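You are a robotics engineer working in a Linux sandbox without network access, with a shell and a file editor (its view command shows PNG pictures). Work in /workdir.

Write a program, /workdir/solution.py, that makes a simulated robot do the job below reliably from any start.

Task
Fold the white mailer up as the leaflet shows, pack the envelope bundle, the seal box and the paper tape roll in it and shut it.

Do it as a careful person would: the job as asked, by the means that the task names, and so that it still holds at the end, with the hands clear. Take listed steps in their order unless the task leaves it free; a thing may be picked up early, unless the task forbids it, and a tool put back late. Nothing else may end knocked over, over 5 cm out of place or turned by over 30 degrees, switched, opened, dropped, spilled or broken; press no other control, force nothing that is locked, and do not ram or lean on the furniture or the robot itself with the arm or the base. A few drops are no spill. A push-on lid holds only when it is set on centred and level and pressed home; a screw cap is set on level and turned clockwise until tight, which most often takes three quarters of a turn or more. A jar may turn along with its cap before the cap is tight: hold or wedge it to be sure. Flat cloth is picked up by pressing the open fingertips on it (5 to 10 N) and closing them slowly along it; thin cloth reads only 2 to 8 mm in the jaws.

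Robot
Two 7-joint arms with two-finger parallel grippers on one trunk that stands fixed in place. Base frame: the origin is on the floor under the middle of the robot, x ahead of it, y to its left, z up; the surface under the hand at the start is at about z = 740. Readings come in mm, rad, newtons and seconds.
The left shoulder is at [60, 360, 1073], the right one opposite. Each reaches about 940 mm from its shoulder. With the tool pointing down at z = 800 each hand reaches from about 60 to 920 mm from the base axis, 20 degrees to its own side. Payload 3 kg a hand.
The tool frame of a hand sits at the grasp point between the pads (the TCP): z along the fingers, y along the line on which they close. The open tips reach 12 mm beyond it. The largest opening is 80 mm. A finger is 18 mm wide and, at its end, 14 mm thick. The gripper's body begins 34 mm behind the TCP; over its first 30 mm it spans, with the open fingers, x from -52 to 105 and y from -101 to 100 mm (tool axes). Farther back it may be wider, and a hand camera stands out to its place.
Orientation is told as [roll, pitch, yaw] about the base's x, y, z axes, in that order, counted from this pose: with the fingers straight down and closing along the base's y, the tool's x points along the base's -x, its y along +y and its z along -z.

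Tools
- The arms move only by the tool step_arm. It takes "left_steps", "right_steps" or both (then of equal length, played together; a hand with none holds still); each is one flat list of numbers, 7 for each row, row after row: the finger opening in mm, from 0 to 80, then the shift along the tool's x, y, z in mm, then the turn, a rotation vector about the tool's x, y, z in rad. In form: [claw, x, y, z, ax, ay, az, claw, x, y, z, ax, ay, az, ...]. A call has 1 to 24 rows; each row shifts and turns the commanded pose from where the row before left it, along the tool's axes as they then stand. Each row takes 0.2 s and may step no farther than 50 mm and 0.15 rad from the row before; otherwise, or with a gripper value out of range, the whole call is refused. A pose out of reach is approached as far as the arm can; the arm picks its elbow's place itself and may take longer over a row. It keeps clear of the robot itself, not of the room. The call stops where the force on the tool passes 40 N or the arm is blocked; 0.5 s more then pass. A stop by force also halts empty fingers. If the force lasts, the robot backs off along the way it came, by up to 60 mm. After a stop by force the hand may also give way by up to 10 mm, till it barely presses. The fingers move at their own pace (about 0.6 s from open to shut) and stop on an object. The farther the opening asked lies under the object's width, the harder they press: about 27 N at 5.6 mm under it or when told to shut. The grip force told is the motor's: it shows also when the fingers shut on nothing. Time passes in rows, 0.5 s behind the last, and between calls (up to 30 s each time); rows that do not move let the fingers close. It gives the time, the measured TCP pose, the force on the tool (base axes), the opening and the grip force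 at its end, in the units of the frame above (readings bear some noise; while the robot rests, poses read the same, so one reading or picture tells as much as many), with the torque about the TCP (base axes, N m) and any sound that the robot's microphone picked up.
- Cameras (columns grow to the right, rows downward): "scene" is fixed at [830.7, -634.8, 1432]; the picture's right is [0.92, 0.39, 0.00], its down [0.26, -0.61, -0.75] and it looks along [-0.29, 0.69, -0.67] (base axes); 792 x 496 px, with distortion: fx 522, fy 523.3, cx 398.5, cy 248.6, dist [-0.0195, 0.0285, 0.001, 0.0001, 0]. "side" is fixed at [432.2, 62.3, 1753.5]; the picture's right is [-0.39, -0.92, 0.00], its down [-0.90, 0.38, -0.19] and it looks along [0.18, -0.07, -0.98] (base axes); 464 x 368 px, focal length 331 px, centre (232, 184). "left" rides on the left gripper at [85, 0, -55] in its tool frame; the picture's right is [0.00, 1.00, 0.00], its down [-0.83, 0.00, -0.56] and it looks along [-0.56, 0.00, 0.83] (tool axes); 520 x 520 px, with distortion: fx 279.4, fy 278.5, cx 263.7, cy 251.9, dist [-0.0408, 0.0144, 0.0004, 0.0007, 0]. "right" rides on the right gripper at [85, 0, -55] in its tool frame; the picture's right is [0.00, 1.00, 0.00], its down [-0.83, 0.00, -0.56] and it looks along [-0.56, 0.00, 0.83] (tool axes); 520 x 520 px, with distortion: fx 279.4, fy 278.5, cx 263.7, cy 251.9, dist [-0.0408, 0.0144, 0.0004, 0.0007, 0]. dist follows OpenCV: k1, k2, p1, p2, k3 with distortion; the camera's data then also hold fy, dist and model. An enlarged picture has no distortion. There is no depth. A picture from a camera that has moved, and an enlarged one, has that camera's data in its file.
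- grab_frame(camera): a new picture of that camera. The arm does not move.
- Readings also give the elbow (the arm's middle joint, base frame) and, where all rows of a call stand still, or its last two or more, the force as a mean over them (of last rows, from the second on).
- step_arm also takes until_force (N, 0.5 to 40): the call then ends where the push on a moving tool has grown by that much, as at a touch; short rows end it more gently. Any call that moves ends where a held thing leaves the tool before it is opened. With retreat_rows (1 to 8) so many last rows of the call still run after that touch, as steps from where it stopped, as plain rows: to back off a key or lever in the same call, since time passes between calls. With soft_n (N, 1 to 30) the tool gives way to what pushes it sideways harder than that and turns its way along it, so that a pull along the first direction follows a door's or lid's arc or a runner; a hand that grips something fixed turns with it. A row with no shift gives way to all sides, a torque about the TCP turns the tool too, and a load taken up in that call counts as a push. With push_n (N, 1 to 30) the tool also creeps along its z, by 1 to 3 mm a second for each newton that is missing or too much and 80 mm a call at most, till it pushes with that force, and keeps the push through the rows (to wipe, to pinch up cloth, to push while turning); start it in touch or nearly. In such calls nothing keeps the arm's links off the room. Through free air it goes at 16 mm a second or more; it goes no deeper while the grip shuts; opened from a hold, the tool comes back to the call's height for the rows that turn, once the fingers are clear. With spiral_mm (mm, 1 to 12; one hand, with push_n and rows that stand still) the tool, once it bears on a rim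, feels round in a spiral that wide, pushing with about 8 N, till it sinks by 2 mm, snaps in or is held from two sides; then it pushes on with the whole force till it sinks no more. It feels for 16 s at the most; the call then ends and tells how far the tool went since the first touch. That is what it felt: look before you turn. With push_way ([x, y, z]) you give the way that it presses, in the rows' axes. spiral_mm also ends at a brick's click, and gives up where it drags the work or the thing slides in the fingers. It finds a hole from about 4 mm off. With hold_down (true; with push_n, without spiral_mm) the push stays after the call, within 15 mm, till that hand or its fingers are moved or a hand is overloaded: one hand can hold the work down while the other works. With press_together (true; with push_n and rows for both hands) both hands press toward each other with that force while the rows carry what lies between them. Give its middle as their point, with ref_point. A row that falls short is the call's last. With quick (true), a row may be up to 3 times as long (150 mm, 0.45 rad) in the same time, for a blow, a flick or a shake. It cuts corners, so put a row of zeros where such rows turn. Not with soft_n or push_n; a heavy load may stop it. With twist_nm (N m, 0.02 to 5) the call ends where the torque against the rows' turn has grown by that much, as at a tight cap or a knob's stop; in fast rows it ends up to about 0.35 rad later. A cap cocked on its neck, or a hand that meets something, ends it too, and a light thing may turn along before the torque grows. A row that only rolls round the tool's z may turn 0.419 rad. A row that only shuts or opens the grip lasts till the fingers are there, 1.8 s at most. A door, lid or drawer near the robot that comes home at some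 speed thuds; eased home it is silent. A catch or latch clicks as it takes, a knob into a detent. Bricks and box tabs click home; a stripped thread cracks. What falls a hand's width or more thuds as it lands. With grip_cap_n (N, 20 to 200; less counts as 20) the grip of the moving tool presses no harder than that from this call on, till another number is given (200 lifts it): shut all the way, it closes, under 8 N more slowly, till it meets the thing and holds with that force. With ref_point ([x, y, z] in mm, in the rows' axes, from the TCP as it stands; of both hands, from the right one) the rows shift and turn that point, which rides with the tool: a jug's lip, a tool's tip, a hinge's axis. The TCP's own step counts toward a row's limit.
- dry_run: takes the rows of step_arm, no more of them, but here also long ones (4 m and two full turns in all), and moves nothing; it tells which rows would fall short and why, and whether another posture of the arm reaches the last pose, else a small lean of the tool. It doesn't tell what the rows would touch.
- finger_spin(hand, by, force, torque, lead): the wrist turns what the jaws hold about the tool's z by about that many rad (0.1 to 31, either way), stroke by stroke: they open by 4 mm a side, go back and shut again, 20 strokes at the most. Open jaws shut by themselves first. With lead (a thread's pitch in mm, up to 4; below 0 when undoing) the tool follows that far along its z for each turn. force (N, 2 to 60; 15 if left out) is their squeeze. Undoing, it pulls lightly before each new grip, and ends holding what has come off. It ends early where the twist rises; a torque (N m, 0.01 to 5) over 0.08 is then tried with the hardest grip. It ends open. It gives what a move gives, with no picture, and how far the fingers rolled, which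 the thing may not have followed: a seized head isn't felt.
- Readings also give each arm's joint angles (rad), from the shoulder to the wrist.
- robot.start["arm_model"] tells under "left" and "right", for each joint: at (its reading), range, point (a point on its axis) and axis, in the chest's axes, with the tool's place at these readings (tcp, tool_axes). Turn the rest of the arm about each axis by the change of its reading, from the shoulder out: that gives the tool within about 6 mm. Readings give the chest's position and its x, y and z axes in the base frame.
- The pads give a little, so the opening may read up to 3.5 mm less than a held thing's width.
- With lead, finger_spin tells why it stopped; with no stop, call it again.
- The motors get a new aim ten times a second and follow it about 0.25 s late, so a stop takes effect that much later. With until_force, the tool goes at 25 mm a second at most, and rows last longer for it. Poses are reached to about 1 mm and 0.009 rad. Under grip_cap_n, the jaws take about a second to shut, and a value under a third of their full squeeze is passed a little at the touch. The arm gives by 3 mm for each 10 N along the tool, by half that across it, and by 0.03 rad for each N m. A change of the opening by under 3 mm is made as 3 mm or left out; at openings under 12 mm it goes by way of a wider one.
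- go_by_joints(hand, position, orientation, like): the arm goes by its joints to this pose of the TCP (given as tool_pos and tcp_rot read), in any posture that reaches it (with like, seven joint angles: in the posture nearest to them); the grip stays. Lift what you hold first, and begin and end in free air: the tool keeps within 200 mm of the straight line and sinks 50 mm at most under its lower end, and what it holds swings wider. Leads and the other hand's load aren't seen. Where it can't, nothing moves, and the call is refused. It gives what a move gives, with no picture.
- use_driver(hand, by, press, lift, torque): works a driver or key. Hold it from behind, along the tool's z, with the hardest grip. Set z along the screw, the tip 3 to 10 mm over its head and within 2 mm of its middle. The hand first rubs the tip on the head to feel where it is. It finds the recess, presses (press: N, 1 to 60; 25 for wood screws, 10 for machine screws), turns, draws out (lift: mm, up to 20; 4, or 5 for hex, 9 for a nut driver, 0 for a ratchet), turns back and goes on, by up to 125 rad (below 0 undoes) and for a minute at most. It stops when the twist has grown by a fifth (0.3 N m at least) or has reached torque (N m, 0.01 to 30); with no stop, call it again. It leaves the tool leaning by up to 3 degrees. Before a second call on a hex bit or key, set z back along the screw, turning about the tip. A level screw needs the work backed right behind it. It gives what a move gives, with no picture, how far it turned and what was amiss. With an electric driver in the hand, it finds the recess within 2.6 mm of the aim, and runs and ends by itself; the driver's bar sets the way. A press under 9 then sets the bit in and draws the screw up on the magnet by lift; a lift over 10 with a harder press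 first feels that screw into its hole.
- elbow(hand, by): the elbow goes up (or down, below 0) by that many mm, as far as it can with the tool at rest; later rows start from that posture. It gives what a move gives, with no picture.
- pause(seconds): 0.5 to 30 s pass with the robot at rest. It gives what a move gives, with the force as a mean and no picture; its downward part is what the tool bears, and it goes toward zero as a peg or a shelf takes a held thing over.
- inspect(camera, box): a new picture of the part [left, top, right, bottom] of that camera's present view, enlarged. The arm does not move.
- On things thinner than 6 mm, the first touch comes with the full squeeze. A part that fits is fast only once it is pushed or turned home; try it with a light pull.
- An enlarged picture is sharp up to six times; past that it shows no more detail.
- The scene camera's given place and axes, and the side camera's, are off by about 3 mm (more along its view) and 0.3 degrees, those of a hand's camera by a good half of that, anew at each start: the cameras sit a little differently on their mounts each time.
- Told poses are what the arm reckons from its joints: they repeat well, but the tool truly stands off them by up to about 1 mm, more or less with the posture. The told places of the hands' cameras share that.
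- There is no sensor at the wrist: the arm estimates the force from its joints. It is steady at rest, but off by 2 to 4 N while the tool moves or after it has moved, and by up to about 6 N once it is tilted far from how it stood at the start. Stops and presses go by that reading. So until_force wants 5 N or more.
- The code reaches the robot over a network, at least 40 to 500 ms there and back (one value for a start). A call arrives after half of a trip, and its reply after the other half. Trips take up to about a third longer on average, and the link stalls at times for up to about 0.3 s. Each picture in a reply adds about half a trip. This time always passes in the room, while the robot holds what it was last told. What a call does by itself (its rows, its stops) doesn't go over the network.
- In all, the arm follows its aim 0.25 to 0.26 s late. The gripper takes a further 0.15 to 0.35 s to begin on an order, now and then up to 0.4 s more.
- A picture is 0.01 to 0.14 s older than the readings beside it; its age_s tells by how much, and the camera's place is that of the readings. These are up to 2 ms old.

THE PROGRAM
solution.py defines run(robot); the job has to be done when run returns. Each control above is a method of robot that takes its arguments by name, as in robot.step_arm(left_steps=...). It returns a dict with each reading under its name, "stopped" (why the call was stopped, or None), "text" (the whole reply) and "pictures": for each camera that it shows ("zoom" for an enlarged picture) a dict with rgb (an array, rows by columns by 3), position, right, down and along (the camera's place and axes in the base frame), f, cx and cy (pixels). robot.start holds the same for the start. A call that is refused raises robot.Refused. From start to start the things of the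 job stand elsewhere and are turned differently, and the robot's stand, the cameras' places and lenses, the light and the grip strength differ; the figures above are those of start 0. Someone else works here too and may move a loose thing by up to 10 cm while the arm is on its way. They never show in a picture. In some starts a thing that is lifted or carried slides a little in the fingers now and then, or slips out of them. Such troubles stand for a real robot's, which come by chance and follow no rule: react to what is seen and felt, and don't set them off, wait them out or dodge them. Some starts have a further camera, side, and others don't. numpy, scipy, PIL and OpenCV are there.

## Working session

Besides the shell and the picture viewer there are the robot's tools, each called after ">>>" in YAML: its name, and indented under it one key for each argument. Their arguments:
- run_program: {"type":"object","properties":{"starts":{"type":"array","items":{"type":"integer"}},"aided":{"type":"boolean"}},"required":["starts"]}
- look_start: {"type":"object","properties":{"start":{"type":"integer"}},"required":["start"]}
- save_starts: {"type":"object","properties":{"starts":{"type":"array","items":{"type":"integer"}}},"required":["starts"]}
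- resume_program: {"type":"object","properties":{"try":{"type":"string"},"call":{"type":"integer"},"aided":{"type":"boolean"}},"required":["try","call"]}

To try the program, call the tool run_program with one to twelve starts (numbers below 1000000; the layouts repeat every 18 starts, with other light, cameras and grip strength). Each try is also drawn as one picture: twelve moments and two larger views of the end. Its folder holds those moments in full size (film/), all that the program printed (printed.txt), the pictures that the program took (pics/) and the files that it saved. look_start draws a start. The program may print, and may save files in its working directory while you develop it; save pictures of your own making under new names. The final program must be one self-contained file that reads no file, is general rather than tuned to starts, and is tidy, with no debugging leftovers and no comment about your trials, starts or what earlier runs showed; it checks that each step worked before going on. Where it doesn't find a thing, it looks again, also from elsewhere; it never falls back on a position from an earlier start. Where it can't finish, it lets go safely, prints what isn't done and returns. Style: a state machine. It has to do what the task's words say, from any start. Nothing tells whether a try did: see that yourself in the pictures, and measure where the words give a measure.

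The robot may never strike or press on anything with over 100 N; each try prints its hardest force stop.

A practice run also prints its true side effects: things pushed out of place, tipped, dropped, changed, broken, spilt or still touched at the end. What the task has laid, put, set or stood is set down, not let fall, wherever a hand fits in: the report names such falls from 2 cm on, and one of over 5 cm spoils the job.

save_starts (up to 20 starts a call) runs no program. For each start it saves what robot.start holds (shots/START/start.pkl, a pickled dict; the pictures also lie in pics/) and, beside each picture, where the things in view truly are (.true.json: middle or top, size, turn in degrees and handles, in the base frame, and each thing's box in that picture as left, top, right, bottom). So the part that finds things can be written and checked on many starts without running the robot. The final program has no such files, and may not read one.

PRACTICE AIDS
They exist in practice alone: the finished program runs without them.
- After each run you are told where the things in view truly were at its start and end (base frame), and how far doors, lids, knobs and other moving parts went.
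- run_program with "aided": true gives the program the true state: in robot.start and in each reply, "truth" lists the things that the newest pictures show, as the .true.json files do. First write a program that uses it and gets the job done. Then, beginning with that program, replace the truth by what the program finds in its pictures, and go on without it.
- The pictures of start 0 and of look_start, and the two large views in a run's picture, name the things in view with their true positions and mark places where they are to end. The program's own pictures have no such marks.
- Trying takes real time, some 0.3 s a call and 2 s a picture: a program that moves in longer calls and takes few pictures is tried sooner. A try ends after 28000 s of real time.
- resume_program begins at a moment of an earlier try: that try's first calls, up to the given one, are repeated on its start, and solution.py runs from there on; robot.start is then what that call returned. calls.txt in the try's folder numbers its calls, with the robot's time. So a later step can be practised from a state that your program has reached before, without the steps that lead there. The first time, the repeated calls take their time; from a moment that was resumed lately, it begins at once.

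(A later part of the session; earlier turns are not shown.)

```bash
cd /workdir && cat src/d_ops.py
```

```text
# ---------------------------------------------------------------- hand work on the mailer
# Poses are given in the mailer's frame: origin in the middle of its floor, v toward the lid.
# Headings: FRONT and BACK are -v and +v; a side is +1 or -1 along u.

FRONT, BACK = -90, 90
LEAD = (-HALF, 0, TIP)      # the fingertips' lower edge that faces away from the camera
HEEL = (HALF, 0, TIP)       # the one on the camera's side


def side_heading(side):
    return 0 if side > 0 else 180


def in_corner(box, corner, gap, z=0.0):
    """Shut fingertips in the inside corner between an ear and a side."""
    R = attitude(180)
    clear = [HALF * abs(axis @ R[:, 0]) + FINGER * abs(axis @ R[:, 1]) + gap for axis in box.R.T[:2]]
    return Pose(box.place((corner[0] * (EAR_TIP + clear[0]), corner[1] * (SIDE_HALF + clear[1]), z + TIP)), R, 0)


def about_pivot(pivot, yaw):
    return Frame(*(pivot - rot(EZ, yaw) @ PIVOT)[:2], yaw)


def slide_way(box, goal, step, turn):
    """The blank goes straight to where it has room, and turns there."""
    start, end, by = box.place(PIVOT), goal.place(PIVOT), wrap(goal.yaw - box.yaw)
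    return ([about_pivot(pivot, box.yaw) for pivot in np.linspace(start, end, 2 + int(np.linalg.norm(end - start) / step))]
            + [about_pivot(end, box.yaw + angle) for angle in np.linspace(0, by, 2 + int(abs(by) / turn))])


def floor_hold(box, v, heading, lean):
    return box.pose((0, v, CARD + 4), attitude(heading, lean), 80, HEEL)


def side_hold(box, side):
    return box.pose((side * 180, 0, CARD + 4), attitude(side_heading(side), 18), 70, HEEL)


def wall_pinch(box, grip, opening, wall=89.0, over=0.0):
    """Astride the front wall at `grip`, a pair of u and the hand's lean away from the middle."""
    u, lean = grip
    tilt = rot(EX, 90 - wall)
    point = vec(u, -HALF_DEPTH, CARD / 2) + tilt @ vec(0, 0, 45 + over)
    return box.pose(point, tilt @ attitude(side_heading(u), lean), opening)


def end_grip(side):
    return side * 54, 20


def middle_grip(side):
    return side * 40, -12


def flap_push(box, u, way, length, angle, lean, lap=0.0, deep=11.0):
    """Behind a flap that is hinged on the floor's front (way -1) or back (+1) edge and stands at `angle`."""
    R = attitude(way * BACK, lean)
    along, outer = vec(0, way * cos(angle), sin(angle)), vec(0, way * sin(angle), -cos(angle))
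    edge = vec(u, way * HALF_DEPTH, 0) + CARD / 2 * (EZ + outer) + (length - lap) * along
    return box.pose(edge + deep * (R[:, 2] if angle + lean < 90 else -along), R, 6, LEAD)


def side_push(box, side, u, v, z, opening, roll=0.0, pad=False):
    """The inner finger's lower edge (its pad's, with `pad`) at this place, the jaws closing along u."""
    part = (0, side * (opening / 2 + (0 if pad else FINGER)), TIP)
    return box.pose((side * u, v, z), attitude(FRONT, 0, -side * roll), opening, part)


def ear_push(box, side, u, v, z, yaw, lean):
    return box.pose((side * u, v, z), attitude(FRONT + side * yaw, lean), 80, (0, side * (40 + FINGER / 2), TIP))


def on_tuck(lid, tuck, reach, off=0.0):
    """v and z of a point `reach` along the tuck and `off` outside it; the lid's angle counts from upright."""
    return (vec(HALF_DEPTH, BACK_HEIGHT + CARD / 2) + LID * vec(-sin(lid), cos(lid))
            + reach * vec(-sin(lid + tuck), cos(lid + tuck)) + off * vec(cos(lid + tuck), sin(lid + tuck)))


def lid_grip(box, side, place, roll, opening, ahead=0.0, tip=0.0):
    """The hand rolled toward the front; `place` is where its point `ahead` of the jaws' middle goes."""
    return box.pose((0, *place), attitude(side_heading(side), 0, side * roll), opening, (0, side * ahead, tip))


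# The way of the inner fingertip round an ear's crease: u, v, z, yaw and lean of the hand.
FRONT_EAR_WAY = [(112, -84, 36, 0, 0), (113, -62, 36, 0, 0), (112, -46, 36, 0, 0), (108, -33, 36, 0, 0),
                 (99, -24, 36, 0, 0), (86, -20, 36, 0, 0), (72, -20, 36, 0, 0), (61, -24, 36, 0, 0),
                 (56, -27, 36, 0, 0)]
BACK_EAR_WAY = [(124, 84, 35, 62, 37), (121, 70, 35, 60, 37), (118, 57, 37, 50, 35), (116, 44, 37, 35, 35),
                (110, 31, 38, 18, 34), (99, 22, 39, 5, 32), (84, 18, 39, 0, 31), (68, 19, 39, 0, 30),
                (58, 25, 39, 0, 30), (54, 28, 39, 0, 30)]


class Folder:
    """The movements that fold the mailer. Each is told where the mailer lies."""

    def __init__(self, arms, confirm):
        self.arms = arms
        self.confirm = confirm      # called with the hands that have come close: is the mailer still there?

    def feel_table(self, hand, pose):
        """`pose` has the fingertips on the nominal table; returns how much higher the real one is."""
        self.arms.move(hand, pose.shifted(EZ * 6), step=20)
        touched = self.arms.touch(hand, -EZ, 14)
        if touched is None or abs(touched.p[2] - pose.p[2]) > 5:
            raise Trouble('the table is not where it should be')
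        return touched.p[2] - pose.p[2]

    # Sliding the flat blank: a fingertip in each of two opposite inside corners of its outline.

    def slide(self, box, goal, corners):
        arms = self.arms
        arms.travel({hand: in_corner(box, corners[hand], 7, 25) for hand in HANDS}, 120)
        self.confirm(HANDS)
        level = {hand: self.feel_table(hand, in_corner(box, corners[hand], 7)) + 0.5 for hand in HANDS}

        def both(frames, gap, up=0.0):
            return {hand: [in_corner(f, corners[hand], gap, level[hand] + up) for f in frames] for hand in HANDS}

        arms.together(both([box], 7))
        arms.together(both([box], 0.8), step=2)
        arms.together(both(slide_way(box, goal, 8, 3), 0.8))
        arms.together(both([goal], 5), step=3)
        arms.together(both([goal], 5, 40))

    # A flat flap is started by friction: a fingertip presses on its cut edge and carries it up a little.

    def start_flap(self, hand, at, length, lap, top=32):
        """`at(distance from the hinge, height)` gives the pose. Leaves the fingertip on the table, before the edge."""
        level = self.feel_table(hand, at(length + 9, 0)) + 0.2

        def arc(angle, lap):
            return at((length - lap) * cos(angle), level + (length - lap) * sin(angle))

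        self.arms.move(hand, arc(0, -9), arc(0, lap(0)), step=4)
        self.arms.move(hand, *[arc(angle, lap(angle)) for angle in np.linspace(0, top, 13)[1:]])
        self.arms.move(hand, arc(top, -12), arc(top / 2, -16), arc(2, -14), step=15)
        return level

    def come_to(self, holder, hold, hand, pose, height):
        self.arms.travel({holder: hold.shifted(EZ * 25), hand: pose}, height)
        self.confirm(HANDS)
        self.arms.move(holder, hold, step=15)

    def start_lid(self, box, holder, hand):
        def at(distance, height):
            return box.pose((0, HALF_DEPTH + distance, height), attitude(BACK), 30, LEAD)

        self.come_to(holder, floor_hold(box, -10, FRONT, 0), hand, at(LID_CHAIN + 9, 25), 120)
        self.arms.press(holder)
        self.start_flap(hand, at, LID_CHAIN, lambda angle: 6)
        self.arms.lift_off(holder)

    def start_front(self, box, holder, hand, side):
        def at(distance, height):
            return box.pose((side * 36, -HALF_DEPTH - distance, height), attitude(FRONT), 6, LEAD)

        self.come_to(holder, floor_hold(box, 32, BACK, 12), hand, at(FRONT_HEIGHT + 9, 25), 120)
        self.arms.press(holder)
        self.start_flap(hand, at, FRONT_HEIGHT, lambda angle: 5.5, 45)
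        self.arms.lift_off(holder)

    def raise_back(self, box, holder, hand, side):
        """Carry the lid over by its tuck, then crease the back wall far beyond upright so that it stays up."""
        arms, u = self.arms, side * 30

        def tuck(angle):
            lean, lap = np.interp(angle, (25, 70), (0, 38)), np.interp(angle, (3, 25, 60), (4, 3.5, 2))
            return flap_push(box, u, 1, LID_CHAIN, angle, lean, lap, 10)

        def wall(angle):
            return flap_push(box, u, 1, BACK_HEIGHT, angle, np.interp(angle, (92, 130), (38, 28)))

        def behind(v, z, lean=38):
            return box.pose((u, v, z), attitude(BACK, lean), 6, LEAD)

        outside = behind(HALF_DEPTH + LID_CHAIN + 11, 0, 0)
        self.come_to(holder, side_hold(box, side), hand, outside.shifted(EZ * 25), 120)
        level = self.feel_table(hand, outside) + 0.5
        arms.press(holder)
        arms.move(hand, outside.shifted(EZ * level), behind(HALF_DEPTH + LID_CHAIN - 4, level, 0), step=4)
        arms.move(hand, *map(tuck, np.linspace(4, 135, 46)))
        arms.wait(2)
        arms.move(hand, *map(tuck, np.linspace(130, 62, 10)), behind(150, 58), behind(85, 55))
        arms.move(hand, wall(92), step=8)
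        arms.move(hand, *map(wall, np.linspace(95, 135, 8)), *map(wall, np.linspace(137, 156, 12)))
        arms.wait(12)
        arms.move(hand, *map(wall, np.linspace(150, 92, 8)), behind(130, 55), behind(200, 70, 20))
        arms.lift_off(holder)

    def raise_front(self, box, holder, hand, side):
        arms, u = self.arms, side * 36

        def wall(angle):
            lean = np.interp(angle, (40, 90, 130), (0, 22, 33))
            return flap_push(box, u, -1, FRONT_HEIGHT, angle, lean, np.interp(angle, (16, 55), (4, 0)))

        outside = box.pose((u, -HALF_DEPTH - FRONT_HEIGHT - 11, 0), attitude(FRONT), 6, LEAD)
        self.come_to(holder, side_hold(box, side), hand, outside.shifted(EZ * 25), 250)
        level = self.feel_table(hand, outside) + 0.5
        arms.press(holder)
        arms.move(hand, outside.shifted(EZ * level), wall(16), step=4)
        arms.move(hand, *map(wall, np.linspace(19, 135, 27)), *map(wall, np.linspace(137, 146, 8)))
        arms.wait(12)
        arms.move(hand, *map(wall, np.linspace(140, 65, 8)))
        arms.lift_off(holder)

    def pinch_front(self, box, hand, grip):
        """Hold the mailer by its front wall. The hand's body also keeps the lid from nodding forward."""
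        arms = self.arms
        arms.travel({hand: wall_pinch(box, grip, 50, 76, 50)})
        arms.move(hand, wall_pinch(box, grip, 50, 76), wall_pinch(box, grip, 20), step=15, turn=0.06)
        arms.grip(hand, 0)
        if not 1 < arms.measured(hand).opening < 5:
            raise Trouble('the front wall is not between the fingers')

    def let_go_front(self, box, hand, grip):
        self.arms.grip(hand, 50)
        self.arms.move(hand, wall_pinch(box, grip, 50, 76), wall_pinch(box, grip, 50, 76, 50), turn=0.08)

    def carry(self, box, goal, hand, grip):
        frames = [box.toward(goal, share) for share in np.linspace(0, 1, 20)]
        self.arms.move(hand, *[wall_pinch(f, grip, 0).shifted(EZ * 2) for f in frames], wall_pinch(goal, grip, 0))

    def fold_ear(self, box, hand, side, way):
        """Crease an ear far inward, so that it springs back to a right angle."""
        poses = [ear_push(box, side, *point) for point in way]
        if way is BACK_EAR_WAY:
            approach = [ear_push(box, side, 165, v, *way[0][2:]) for v in (20, way[0][1])]
        else:
            approach = [poses[0].shifted(EZ * 45)]
        self.arms.travel({hand: approach[0]}, 130)
        self.arms.move(hand, *approach, poses[0], step=20)
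        self.arms.move(hand, *poses, step=9, turn=0.12)
        self.arms.wait(3)
        self.arms.move(hand, *poses[:3:-1], poses[4].shifted(box.R @ vec(0, -12 * (way is BACK_EAR_WAY), 45)), step=14)

    def start_side(self, box, hand, side):
        def at(distance, height):
            return side_push(box, side, HALF_LENGTH + distance, -34, height, 0)

        self.arms.travel({hand: at(SIDE_CHAIN + 9, 25)}, 130)
        return self.start_flap(hand, at, SIDE_CHAIN, lambda angle: 5 + angle / 10)

    def roll_side(self, box, hand, side, level):
        """Carry the side up by its tab and over the ears, until both its walls lie between the jaws."""
        arms = self.arms

        def at(u, z, opening=0, roll=0.0, pad=False):
            return side_push(box, side, u, -9, z, opening, roll, pad)

        def rising(angle):
            radius = np.interp(angle, (0, 90), (132, 126))
            return at(HALF_LENGTH + radius * cos(angle), max(level, radius * sin(angle) - 9), np.interp(angle, (45, 65), (0, 80)))

        def over(angle):
            radius = np.interp(angle, (90, 180), (53, 50))
            u = np.interp(angle, (90, 180), (84, 77)) + radius * cos(angle)
            return at(u, 65 + radius * sin(angle), 80, np.interp(angle, (110, 170), (0, 15)))

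        arms.move(hand, at(231, level + 0.5), step=20)
        arms.move(hand, at(216, level + 0.5), step=4)
        arms.move(hand, *map(rising, [*range(5, 46, 5), *np.linspace(47.5, 65, 8), *range(70, 91, 5)]))
        arms.move(hand, *map(over, range(95, 166, 5)))
        arms.move(hand, self.inner_wall(box, side, 178, 80), step=4)
        arms.move(hand, *[self.inner_wall(box, side, 180, opening) for opening in (72, 64, 56)],
                  *[self.inner_wall(box, side, angle) for angle in range(180, 271, 5)])

    def lock_side(self, box, hand, side):
        """Squeeze the double wall, then press its rim with the palm so that the tab enters its slot."""
        arms = self.arms

        def astride(z, opening, roll=1.5):
            return box.pose((side * 80.2, -9, z), attitude(FRONT, 0, -side * roll), opening)

        clicks = arms.clicks
        for z in (46, 49, 52):
            arms.move(hand, astride(z, 13), astride(z, 6), astride(z, 6))
            if arms.measured(hand).opening < 12:
                break
        else:
            raise Trouble('the inner wall does not come upright')
        arms.move(hand, astride(z, 12))
        for roll in (1.5, 3.5, 0):
            # Squeezed, the tab is over its slot; the hand slips down as the jaws ease off.
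            arms.move(hand, astride(35, 12, roll), astride(35, 6, roll), astride(35, 6, roll), step=4)
            arms.move(hand, astride(28, 6, roll), astride(28, 12, roll), astride(25, 12, roll), step=2.5)
            if arms.clicks > clicks:
                break
        arms.move(hand, astride(38, 12), *[astride(38, 60)] * 3)
        return arms.clicks > clicks

    def leave_side(self, box, hand, side):
        self.arms.move(hand, box.pose((side * 80, -20, 105), attitude(FRONT), 60))

    @staticmethod
    def inner_wall(box, side, angle, opening=None):
        """The inner finger on the inner wall, which points at `angle`; the outer one on the outer wall."""
        radius = np.interp(angle, (235, 270), (39, 30))     # rising, the finger helps the tab over the floor
        u = INNER + radius * cos(angle) - CARD / 2 * abs(sin(angle))
        z = RIM + radius * sin(angle) + CARD / 2 * abs(cos(angle))
        roll = np.interp(angle, (180, 235), (15, 0))
        return side_push(box, side, u, -9, z, opening or (85.2 - u) / cos(roll), roll, True)

    def fold_wing(self, box, hand, side):
        """From the side: sweep the wing round with one finger and squeeze it flat against the lid."""
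        arms, R = self.arms, attitude(side_heading(side), 70)

        def at(u, v, opening, pad=True):
            return box.pose((side * u, v, 122), R, opening, (-HALF, side * (opening / 2 + (0 if pad else FINGER)), TIP))

        def on_wing(angle):
            radius = 38 if angle < 90 else np.interp(angle, (90, 168), (24.5, 28))
            u = WING_HINGE + radius * cos(angle) + CARD / 2 * sin(angle)
            v = 51 - radius * sin(angle) + CARD / 2 * cos(angle)
            return at(u, v, 34 if angle < 90 else np.interp(angle, (90, 115, 150), (60.5, 54.5, 53)) - v, angle >= 90)

        outside = at(150, 68, 34, False)
        arms.travel({hand: outside}, 150)
        arms.move(hand, on_wing(-22), step=15)
        arms.move(hand, *map(on_wing, range(-12, 169, 6)), on_wing(168))
        arms.wait(3)
        arms.move(hand, *map(on_wing, range(156, 100, -12)), at(66, 22, 45), at(110, 22, 45), step=15)

    # The tuck and the lid are worked with the jaws closing along v and the camera away from the holder.

    def hold_rim(self, box, hand, side):
        """Two fingertips on the outer edge of a finished side, clear of the lid's way."""
        pose = box.pose((side * 78, 0, RIM + CARD / 2 + 7), attitude(side_heading(side), 40), 60, LEAD)
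        self.arms.travel({hand: pose}, 130)
        self.arms.press(hand, 14)

    def bend_tuck(self, box, hand, side, lid):
        """Pinch the tuck and tip it forward."""
        def pinched(lid, tuck, opening, reach=36.0):
            return lid_grip(box, side, on_tuck(lid, tuck, reach), lid + tuck, opening)

        arms = self.arms
        arms.travel({hand: pinched(lid, 0, 70, 80)}, 260)
        arms.move(hand, pinched(lid, 0, 70), step=20)
        arms.grip(hand, 0)
        if not 1 < arms.measured(hand).opening < 5:
            raise Trouble('the tuck is not between the fingers')
        arms.move(hand, *[pinched(lid + (-47 - lid) * share, 107 * share, 0) for share in np.linspace(0, 1, 20)])
        arms.wait(4)
        arms.move(hand, *[pinched(-47 + 47 * share, 107 - 47 * share, 0) for share in np.linspace(0, 1, 10)])
        arms.move(hand, *[pinched(0, 60, 70)] * 3, pinched(0, 60, 70, 90))

    def shut_lid(self, box, hand, side, lid, tuck):
        """Press the tuck round with one finger, take tuck and lid between the jaws and lead them down."""
        arms = self.arms

        def vee(lid, tuck, roll, slack=0.0):
            point = on_tuck(lid, tuck, 33, CARD / 2)
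            span = ((vec(HALF_DEPTH, RIM) - point) @ vec(cos(lid), sin(lid)) + CARD / 2) / cos(lid - roll)
            opening = min(80, span + slack)
            return lid_grip(box, side, point, roll, opening, opening / 2, TIP)

        def through(*stations, count=8):
            return [vee(*point) for a, b in zip(stations, stations[1:]) for point in np.linspace(a, b, count + 1)[1:]]

        arms.travel({hand: vee(lid, tuck - 35, -25, 80).shifted(EZ * 20)}, 250)
        arms.move(hand, vee(lid, tuck - 20, -25, 80), step=15)
        arms.move(hand, *through((lid, tuck - 20, -25, 80), (lid, 90, -25, 40), (12, 110, -15, 12)))
        arms.move(hand, *through((12, 110, -15, 12), (25, 119, -5, 0)))
        arms.move(hand, *through((25, 119, -5, 0), (55, 117, 20, 0)))
        arms.move(hand, *through((55, 117, 20, 0), (66, 111, 20, 0)))

        def on_lid(lid, roll, opening):
            return lid_grip(box, side, on_tuck(lid, 0, -33, CARD / 2), roll, opening, -opening / 2, TIP)

        arms.move(hand, *[on_lid(66 + 3 * share, 20 - 20 * share, 45 + 15 * share) for share in np.linspace(0, 1, 12)])
        arms.move(hand, *[on_lid(angle, 0, 60) for angle in np.linspace(70, 92, 12)])
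        arms.wait(3)
        arms.move(hand, on_lid(92, 0, 60).shifted(EZ * 60), step=10)


# How a thing is held: `frame` lies at its middle with the jaws closing along u, `reach` ahead of the fingers' heels.
Grasp = namedtuple('Grasp', 'frame width reach')


def grasp_pose(frame, v, height, opening):
    """The fingers' heels at `v`, holding a thing whose bottom is `height` over the table."""
    return frame.pose((0, v, height + 7.5), attitude(FRONT, 8), opening, HEEL)


class Packer:
    """The movements that carry the small things."""

    def __init__(self, arms):
        self.arms = arms

    def hover(self, hand, grasp):
        self.arms.travel({hand: grasp_pose(grasp.frame, -grasp.reach, 55, 80)}, 120)

    def pick(self, hand, grasp):
        arms, opening = self.arms, min(80, grasp.width + 26)

        def at(height, opening):
            return grasp_pose(grasp.frame, -grasp.reach, height, opening)

        arms.move(hand, at(55, opening), at(20, opening), step=20)
        stop, _ = arms.play({hand: [at(0, opening)]}, step=5, until_force=9)
        if stop:
            raise Trouble('a finger came down on something')
        arms.grip(hand, 0)
        arms.move(hand, at(28, 0), step=15)
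        self.check(hand, grasp)

    def check(self, hand, grasp):
        if abs(self.arms.measured(hand).opening - grasp.width) > 6:
            raise Trouble('the jaws do not hold the thing')

    def put_down(self, hand, grasp, frame):
        arms, opening = self.arms, min(80, grasp.width + 20)
        arms.travel({hand: grasp_pose(frame, -grasp.reach, 28, 0)}, 45)
        self.check(hand, grasp)
        arms.play({hand: [grasp_pose(frame, -grasp.reach, 0, 0)]}, step=5, until_force=9)
        arms.grip(hand, opening)
        arms.move(hand, grasp_pose(frame, -grasp.reach, 50, opening), step=25)

    def bring(self, hand, grasp, box, side):
        """Low over the table, wide round the wings, to the mailer's side."""
        arms = self.arms
        u, v, _ = box.local(arms.aim[hand].p)
        if v > -20 and side * u < 250:
            arms.move(hand, arms.aim[hand].shifted(box.R[:, 0] * (side * 250 - u)), step=25)
        arms.travel({hand: grasp_pose(box, -22, 28, 0).shifted(box.R[:, 0] * side * 250)}, 45)
        arms.move(hand, grasp_pose(box, -22, 28, 0).shifted(box.R[:, 0] * side * 140), step=25)
        self.check(hand, grasp)

    def lay(self, hand, grasp, box, side, height):
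        """Over the rim in front of the lid, and down onto what is packed so far, or till the palm meets the rims."""
        arms, opening = self.arms, grasp.width + 10
        v = min(4.5 - grasp.reach, -5 - 0.22 * max(0, height - 15))
        over = min(v, 1 - grasp.reach)
        arms.move(hand, *[grasp_pose(box, over, z, 0).shifted(box.R[:, 0] * side * u) for u, z in ((135, 28), (125, 74), (0, 74))], step=25)
        self.check(hand, grasp)
        arms.play({hand: [grasp_pose(box, v, 64, 0), grasp_pose(box, v, max(height + 1, 15), 0)]}, step=5, until_force=9)
        arms.grip(hand, opening)
        arms.move(hand, grasp_pose(box, -15, 85, opening), step=25)
```

```bash
cd /workdir && cat src/e_plan.py src/z_dev.py dev/mk2.sh
```

```text
# ---------------------------------------------------------------- room to work

SHOULDERS = {'left': vec(60, 360), 'right': vec(60, -360)}
ARM_REACH = 780.0
WALLS_UP = {'front wall': 90, 'back wall': 90}

# The walls are raised with the blank at `flat`, its lid to one side; the rest is done at `upright`, its front wall
# toward the robot. `corners` are where the hands slide it, `parking` where to put the things that are in the way.
Plan = namedtuple('Plan', 'flat upright corners parking')


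def footprint(thing, place):
    return place.place([(u, v, 0) for u, v in thing.outline])


def radius_of(thing):
    return np.linalg.norm(thing.outline, axis=1).max()


def patch(frame, u0, u1, v0, v1):
    return frame.place([(u0, v0, 0), (u1, v0, 0), (u1, v1, 0), (u0, v1, 0)])


def overreach(hand, points):
    return np.maximum(0, np.linalg.norm(points[..., :2] - SHOULDERS[hand], axis=-1) - ARM_REACH)


class Table:
    """The table as the first pictures show it: where it is bare, and where something stands that has to stay."""

    def __init__(self, views, blank, places):
        green = np.any([(greenness(view.sample(MAP_POINTS)) > 0.5) & view.shows(MAP_POINTS) for view in views], 0)
        green = cv2.morphologyEx(np.uint8(green), cv2.MORPH_OPEN, np.ones((3, 3), np.uint8))
        top = cv2.fillPoly(np.zeros_like(green), [cv2.convexHull(cv2.findNonZero(green))], 1) > 0
        loose = distance_to(map_of(blank.outlines())) < 5
        loose |= distance_to(map_of(footprint(thing, place) for thing, place in places.items())) < 12
        self.bare = cv2.morphologyEx(np.uint8(top & (green | loose)), cv2.MORPH_CLOSE, np.ones((5, 5), np.uint8)) > 0
        self.edge = np.median(MAP_POINTS[top.argmax(0), 0, 0][top.any(0)])
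        self.to_fixed = distance_to(~self.bare & (MAP_POINTS[..., 0] > self.edge + 10))
        self.to_back = distance_to(~self.bare & (MAP_POINTS[..., 0] > self.edge + 380))

    def back(self, y):
        """How far out the table is bare round this y."""
        blocked = (self.to_back == 0) & (np.abs(MAP_POINTS[..., 1] - y) < 150)
        return MAP_POINTS[..., 0][blocked].min(initial=self.edge + 600)

    def plan(self, blank, places):
        options = [self.weigh(blank, places, y, yaw, far) for y in range(-200, 201, 20) for yaw in (0, 180) for far in HANDS]
        return min(filter(None, options), key=lambda option: option[0])[1]

    def weigh(self, blank, places, y, yaw, far):
        """The cost and the plan of working round this y, with the blank at `yaw` and the hand `far` in the far corner."""
        lid_way, back = 1 if yaw == 0 else -1, self.back(y)
        flat = about_pivot(vec(max(self.edge + 188, min(back - 240, max(590, self.edge + 195))), y, TABLE), yaw)
        upright = Frame(max(self.edge + 110, min(560, back - 215)), y - lid_way * 20, -90)
        corners = {hand: (lid_way if hand == far else -lid_way, lid_way if hand == 'left' else -lid_way) for hand in HANDS}
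        way = slide_way(blank, flat, 30, 8)
        tips = {hand: np.array([in_corner(frame, corners[hand], 7).p for frame in way]) for hand in HANDS}
        if np.min(tips['left'][:, 1] - tips['right'][:, 1]) < 90:
            return None

        walled = blank.folded(WALLS_UP)
        swept = map_of([outline for frame in way for outline in blank.at(frame).outlines()]
                       + [patch(flat.toward(upright, share), -218, 218, -55, 55) for share in np.linspace(0, 1, 12)])
        fingers = map_of([patch(flat, -50, 50, -150, 310), patch(upright, -262, 262, -50, 0)]
                         + [patch(Frame(*tip[:2], 0), -14, 14, -18, 18) for hand in HANDS for tip in tips[hand]])
        lying = distance_to(map_of(blank.outlines())) < 6
        cost = 0.5 * abs(y) + 0.3 * abs(wrap(yaw - blank.yaw))
        cost += 2 * np.sum((swept & (self.to_fixed < 5) | fingers & (self.to_fixed == 0)) & ~lying)
        cost += sum(10 * overreach(hand, tips[hand]).max() + 500 * (tips[hand][0, 0] < self.edge + 10) for hand in HANDS)

        to_work = distance_to(swept | fingers)
        to_box = distance_to(map_of([patch(upright, -85, 85, -55, 55), patch(upright, -128, 128, 35, 55)]))
        staying = {thing: place for thing, place in places.items() if map_at(to_box, place.origin) > 125
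                   and to_work[map_of([footprint(thing, place)])].min(initial=99) > 8}
        parking = {}
        for thing in places:
            if thing not in staying:
                spot, lack = self.parking_spot(thing, places, places | parking, to_work, to_box, upright.origin[1])
                parking[thing] = spot
                cost += 40 + 20 * lack
        return cost, Plan(flat, upright, corners, parking)

    def parking_spot(self, thing, places, taken, to_work, to_box, middle):
        """The nearest place out of the way, on the thing's own side, and by how many mm it lacks room."""
        points, radius, start = MAP_POINTS[::3, ::3], radius_of(thing), places[thing].origin
        hand = 'left' if start[1] > middle else 'right'
        room = [to_work[::3, ::3] - radius - 14, to_box[::3, ::3] - 135, self.to_fixed[::3, ::3] - radius - 6,
                self.to_back[::3, ::3] - 75, points[..., 0] - self.edge - radius - 6, -overreach(hand, points + 30 * EX),
                (points[..., 1] - middle) * np.sign(start[1] - middle) - 120]
        room += [np.linalg.norm(points - place.origin, axis=-1) - radius - radius_of(other) - 32
                 for other, place in taken.items() if other != thing]
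        lack = -np.minimum(np.min(room, 0), 0)
        best = np.unravel_index(np.argmin(20 * lack + 0.1 * np.linalg.norm(points - start, axis=-1)), lack.shape)
        return Frame(*points[best][:2], -90 + 180), lack[best]

    def grasp(self, thing, place, hand, others):
        """The way round to take a thing that keeps the hand's body off the leaflets and its fingers off `others`."""
        to_others, options = distance_to(map_of(others)), []
        for turn in range(0, 360, 30 if thing.colour == 'blue' else 90):
            frame = Frame(*place.origin[:2], place.yaw + turn)
            width = np.ptp(frame.local(footprint(thing, place))[:, 0])
            body = frame.place([(u, v - thing.reach, 0) for u, v in ((-101, 0), (101, 0), (0, -108))])
            tips = frame.place([(way * (width / 2 + out), 0, 0) for way in (-1, 1) for out in (13, 27)])
            heading = wrap(frame.yaw - 90 - (150 if hand == 'left' else 210))
            cost = abs(heading) + 200 * (abs(heading) > 85) + 5 * np.sum(np.maximum(0, 30 - map_at(self.to_back, body)))
            cost += 20 * np.sum(np.maximum(0, 13 - map_at(to_others, tips))) + 1e4 * (width > 62)
            options.append((cost, Grasp(frame, width, thing.reach)))
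        return min(options, key=lambda option: option[0])[1]


# ======== DEV
import builtins
np.set_printoptions(precision=1,suppress=True,linewidth=200)
_log=open('log.txt','w')
def log(*a): builtins.print(*a,file=_log,flush=True)
_call=Arms.call; _N=[0]; _CAM={}; VERB=[True]
def truth(r):
    return {t['name'].replace('white mailer ',''):t for t in r.get('truth',[])}
def abbr(n): return ('G' if 'gusset' in n else '')+''.join(w[0] for w in n.split())
def tline(r):
    T=truth(r); m=T.get('white mailer')
    return f"{m and (m['centre'],m['yaw'],m['tilt'])} "+' '.join(f"{abbr(n)}={t['now']:.0f}" for n,t in sorted(T.items()) if 'now' in t and abs(t['now'])>1.5)
def _dcall(self,name,**k):
    r=_call(self,name,**k); _N[0]+=1
    if 'left_tool_pos' in r and name in('step_arm','pause') and VERB[0]:
        import sys
        f=sys._getframe(1); names=[]
        while f:
            if type(f.f_locals.get('self')).__name__ not in('Arms','NoneType') and f.f_code.co_name not in('<lambda>','<dictcomp>','<listcomp>'): names.append(f'{f.f_code.co_name}:{f.f_lineno}')
            f=f.f_back
        hs=[h for h in HANDS if h+'_steps' in k]
        log(f"[{_N[0]}] {r['time_s']:.0f}s {names[0] if names else ''} "+' '.join(f"{h[0].upper()}{vec(*r[h+'_tool_pos']).round().astype(int)}F{vec(*r[h+'_wrist_force']).round().astype(int)}o{r[h+'_opening']:.0f}" for h in hs),'|',tline(r),('STOP '+r['stopped'][:110]) if r['stopped'] and 'as much as was asked' not in r['stopped'] else '',[l for l in r['text'].split('\n') if 'click' in l or 'thud' in l or 'sound' in l] or '')
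    return r
Arms.call=_dcall
def tbox(A):
    m=truth(A.reply)['white mailer']; return Frame(*m['centre'][:2],m['yaw'])
def look(A,p,w=130,cam='scene'):
    c=_CAM.get(cam) or A.call('grab_frame',camera=cam)['pictures'][cam]; _CAM[cam]=c; d=np.asarray(p)-c['position']; z=d@c['along']
    u,v=c['cx']+c['f']*d@c['right']/z,c['cy']+c['f']*d@c['down']/z; k=c['f']*w/z
    return A.call('inspect',camera=cam,box=[u-k,v-k*.63,u+k,v+k*.63])
#!/bin/sh
cd /workdir; cat src/[a-y]_*.py src/z_dev.py "$@" > solution.py; python3 -c "import ast;ast.parse(open('/workdir/solution.py').read())"
```

```bash
cd /workdir && for f in dev/e20.py dev/e21.py dev/e22.py dev/e25.py dev/e30.py dev/e31.py dev/e32.py dev/v4.py dev/vlib.py dev/L dev/S dev/mont.py; do echo "== $f"; cat $f; done; ls runs | tail -20
```

```text
== dev/e20.py
def run(robot):
    A=Arms(robot); W=Folder(A); B=tbox(A)
    A.call('grab_frame',camera='side')
    G=Frame(590,50,180)
    W.slide(B,G,{'left':(-1,1),'right':(1,-1)} if 0 else {'left':(-1,-1),'right':(1,1)})
    F,K,side='left','right',1
    W.start_lid(tbox(A),F,K)
    W.start_front(tbox(A),K,F,side)
    W.raise_back(tbox(A),F,K,side)
    W.raise_front(tbox(A),K,F,side)
    A.travel({K:Pose(vec(500,-350,990),attitude(180),80)})
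    A.call('grab_frame',camera='side'); B=tbox(A)
    W.pinch_front(B,F,-1); G=Frame(560,0,-90); W.carry(B,G,F,-1); look(A,G.place((0,0,80)),220); A.wait(1)
== dev/e21.py
def run(robot):
    A=Arms(robot); W=Folder(A)
    A.call('grab_frame',camera='side')
    F,K,side='left','right',1
    W.start_front(tbox(A),K,F,side)
    W.raise_back(tbox(A),F,K,side)
    W.raise_front(tbox(A),K,F,side)
    A.travel({K:Pose(vec(500,-350,990),attitude(270),80)})
    A.call('grab_frame',camera='side'); B=tbox(A)
    W.pinch_front(B,F,-1); G=Frame(560,0,-90); W.carry(B,G,F,-1); look(A,G.place((0,0,80)),220); A.wait(1)
== dev/e22.py
def run(robot):
    A=Arms(robot); W=Folder(A); A.aim['left']=A.aim['left'].opened(0)
    A.call('grab_frame',camera='side'); B=tbox(A)
    W.fold_ear(B,'right',1,FRONT_EAR_WAY)
    W.fold_ear(tbox(A),'right',1,BACK_EAR_WAY)
    B=tbox(A)
    level=W.start_side(B,'right',1); log('level',level)
    A.call('grab_frame',camera='side')
    W.roll_side(tbox(A),'right',1,level)
    look(A,B.place((60,0,60)),150); A.wait(1)
== dev/e25.py
def run(robot):
    A=Arms(robot); W=Folder(A); A.aim['left']=A.aim['left'].opened(0)
    A.call('grab_frame',camera='side'); B=tbox(A)
    W.let_go_front(B,'left',-1)
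    A.travel({'left':ear_push(B,-1,*FRONT_EAR_WAY[0]).shifted(EZ*160)})
    A.call('grab_frame',camera='side'); B=tbox(A)
    W.pinch_front(B,'right',1); h='left'
    W.fold_ear(tbox(A),h,-1,FRONT_EAR_WAY)
    W.fold_ear(tbox(A),h,-1,BACK_EAR_WAY)
    B=tbox(A)
    level=W.start_side(B,h,-1); log('level',level)
    A.call('grab_frame',camera='side'); B=tbox(A)
    W.roll_side(B,h,-1,level); W.lock_side(B,h,-1); W.leave_side(B,h,-1)
    A.travel({h:Pose(vec(480,300,990),attitude(180),80)})
    W.let_go_front(B,'right',1)
    A.travel({'right':Pose(vec(430,-300,990),attitude(180),80)})
    A.call('grab_frame',camera='side')
    look(A,B.place((0,0,80)),200); A.wait(1)
== dev/e30.py
def run(robot):
    A=Arms(robot); W=Folder(A); P=Packer(A)
    A.call('grab_frame',camera='side'); B=tbox(A); T=truth(A.reply)
    low=2.3
    for th,hand in zip(THINGS,('left','left','right')):
        t=T[th.name]; side=1 if hand=='right' else -1
        yaw=t['yaw']+90 if 'roll' not in th.name else 180
        lo=60 if hand=='left' else 125; heading=(yaw-lo)%180+lo
        P.pick(hand,th,Frame(*t['centre'][:2],heading+90)); B=tbox(A); P.bring(hand,th,B,side); P.lay(hand,th,tbox(A),low)
        A.call('grab_frame',camera=hand); log(truth(A.reply).get(th.name))
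        low+=th.height
        A.travel({hand:Pose(B.place((side*250,-80,200)),attitude(180),80)},130)
    for F,K,side in (('left','right',1),('right','left',-1)):
        A.call('grab_frame',camera='side'); B=tbox(A)
        W.pinch_front(B,F,middle_grip(-side)); W.fold_wing(tbox(A),K,side)
        A.travel({K:Pose(B.place((side*280,-60,200)),attitude(side_heading(side)-90),80)},130)
        W.let_go_front(B,F,middle_grip(-side)); A.travel({F:Pose(B.place((-side*280,-60,200)),attitude(side_heading(-side)-90),80)},130)
    A.call('grab_frame',camera='side'); look(A,B.place((0,0,80)),200); A.wait(1)
== dev/e31.py
def run(robot):
    A=Arms(robot); W=Folder(A)
    A.call('grab_frame',camera='side'); B=tbox(A)
    W.hold_rim(B,'left',-1)
    W.bend_tuck(B,'right',1,6)
    A.travel({'right':lid_grip(B,1,(60,260),-25,80).shifted(B.R[:,0]*150)})
    look(A,B.place((0,0,100)),200); A.wait(1)
    T=truth(A.reply); log([(n,t.get('now')) for n,t in T.items()])
    W.shut_lid(B,'right',1,T['lid']['now'],T['tuck flap']['now'])
    A.lift_off('left')
    A.travel({h:Pose(B.place((s*280,-60,200)),attitude(side_heading(s)-90),80) for h,s in(('left',-1),('right',1))},130)
    look(A,B.place((0,0,60)),200); A.wait(5)
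== dev/e32.py
import pickle
def run(robot):
    A=Arms(robot); out=[]
    def shot(tag):
        for h in HANDS:
            r=A.call('grab_frame',camera=h); out.append((tag,h,r['pictures'][h],{k:tuple(A.measured(k)) for k in HANDS},r.get('truth')))
    A.travel({'left':Pose(vec(440,190,1120),attitude(180),80),'right':Pose(vec(440,-260,1120),attitude(180),80)},300); shot('a')
    B=tbox(A); c=B.place((0,60,0))
    A.travel({'left':Pose(vec(c[0],c[1]+130,1050),attitude(90,-15),80),'right':Pose(vec(c[0],c[1]-130,1050),attitude(270,-15),80)},300); shot('b')
    A.travel({'left':Pose(vec(c[0]+40,c[1]+170,1050),attitude(20,-15),80),'right':Pose(vec(c[0]+40,c[1]-170,1050),attitude(340,-15),80)},300); shot('c')
    pickle.dump(out,open('survey.pkl','wb'))
== dev/v4.py
exec(open('/workdir/dev/vlib.py').read())
ims=[]
for s in (1,3,6,10,12,16):
    d=pickle.load(open(f'/workdir/runs/045_start{s}/survey.pkl','rb')); V=[mkview(x) for x in d][:4]
    T={t['name']:t for x in d for t in x[4]}; t=T['white mailer']; t0=time.time()
    M=Mailer(*t['centre'][:2],t['yaw']); pl={th:Frame(*T[th.name]['centre'][:2],T[th.name]['yaw']) for th in THINGS}
    tb=Table(V,M,pl); t1=time.time(); P=tb.plan(M,pl)
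    print(s,tb.edge,tb.back(0),P.flat.origin[:2],P.flat.yaw,P.upright.origin[:2],P.corners,{k.colour:v.origin[:2] for k,v in P.parking.items()},round(t1-t0,1),round(time.time()-t1,1))
    im=np.uint8(np.where(tb.bare[...,None],(60,120,80),np.where(tb.to_fixed[...,None]==0,(200,200,200),(0,0,0)))).copy()
    def poly(os,c):
        for o in os: cv2.polylines(im,[np.round((o[:,:2]-MAP_CORNER)/CELL)[:,::-1].astype(np.int32)],True,c,1)
    poly(M.outlines(),(255,255,255)); poly(M.at(P.flat).outlines(),(255,255,0)); poly(M.folded(WALLS_UP).at(P.upright).outlines(),(0,255,255))
    poly([footprint(k,v) for k,v in pl.items()],(255,255,255)); poly([footprint(k,v) for k,v in P.parking.items()],(255,0,0))
    ims.append(im[::-1,::-1])
save(ims,2)
== dev/vlib.py
import glob,pickle,time,sys,json
from PIL import Image
exec(''.join(open(f).read() for f in sorted(glob.glob('/workdir/src/[a-y]_*.py'))))
np.set_printoptions(precision=2,suppress=True,linewidth=200)
def mkview(x,green=None):
    tag,h,pic,hands,tr=x[:5]
    return View(pic,h,{k:Pose(*v) for k,v in hands.items()},table_green(pic['rgb']) if green is None else green)
def overlay(view,mailer,bare=None,reach=2,S=2):
    im=cv2.resize(view.picture['rgb'],None,fx=S,fy=S,interpolation=cv2.INTER_CUBIC)
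    for o in mailer.outlines():
        p=np.stack(view.pixels(o),-1)*S-.5
        cv2.polylines(im,[(p*16).astype(np.int32)],True,(255,0,255),1,cv2.LINE_AA,4)
    if bare is not None:
        e=find_edges(view,mailer,bare,reach); P=mailer.edges()[0][e.samples]
        for p in np.stack(view.pixels(P),-1)*S: cv2.circle(im,tuple(p.astype(int)),2,(255,255,0),-1)
    return im
def save(ims,cols=2,f='/workdir/pics/m.png',w=None):
    if w: ims=[cv2.resize(i,(w,int(w*i.shape[0]/i.shape[1])),interpolation=cv2.INTER_AREA) for i in ims]
    H=max(i.shape[0] for i in ims); W=max(i.shape[1] for i in ims); M=np.zeros((H*-(-len(ims)//cols),W*cols,3),np.uint8)
    for k,i in enumerate(ims): M[k//cols*H:k//cols*H+i.shape[0],k%cols*W:k%cols*W+i.shape[1]]=i
    Image.fromarray(M).save(f)
== dev/L
#!/bin/sh
d=$(ls -dt /workdir/runs/* | head -1); date; echo $d; cat $d/log.txt $d/printed.txt 2>/dev/null | tail -${1:-100}
== dev/S
#!/bin/sh
# short log: drop the finished side parts
/workdir/dev/L ${1:-90} | grep -v feel_table | sed -E 's/ (bw|fw|[lr]fe|[lr]be|[lr]iw|[lr]ow|[lr]wt)=(8[7-9]|9[0-2])\b//g' | cut -c1-${2:-220}; tail -1 $(ls -dt /workdir/runs/* | head -1)/calls.txt
== dev/mont.py
import sys,glob
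from PIL import Image,ImageDraw
d=sorted(glob.glob('/workdir/runs/*'))[-1]
pat=sys.argv[1] if len(sys.argv)>1 else '*zoom'
if len(sys.argv)>2: d=glob.glob('/workdir/runs/'+sys.argv[2]+'*')[0]
fs=sorted(glob.glob(f'{d}/pics/{pat}.png')); 
if len(sys.argv)>3: fs=fs[int(sys.argv[3]):]
ims=[Image.open(f).convert('RGB') for f in fs]
n=len(ims); c=1 if n==1 else 2 if n<=4 else 3 if n<=12 else 4; w=min(792,1500//c); H=max(int(w*i.height/i.width) for i in ims)
M=Image.new('RGB',(c*w,-(-n//c)*H))
for i,(im,f) in enumerate(zip(ims,fs)):
    im=im.resize((w,int(w*im.height/im.width)),Image.LANCZOS); ImageDraw.Draw(im).text((4,4),f.split('/')[-1],fill='yellow'); M.paste(im,(i%c*w,i//c*H))
M.save('/workdir/pics/m.png')
031_start0
032_start0
033_start0
034_start0
035_start0
036_start0
037_start0
038_start0
039_start0
040_start0
041_start0
042_start0
043_start0
044_start0
045_start1
045_start10
045_start12
045_start16
045_start3
045_start6
```

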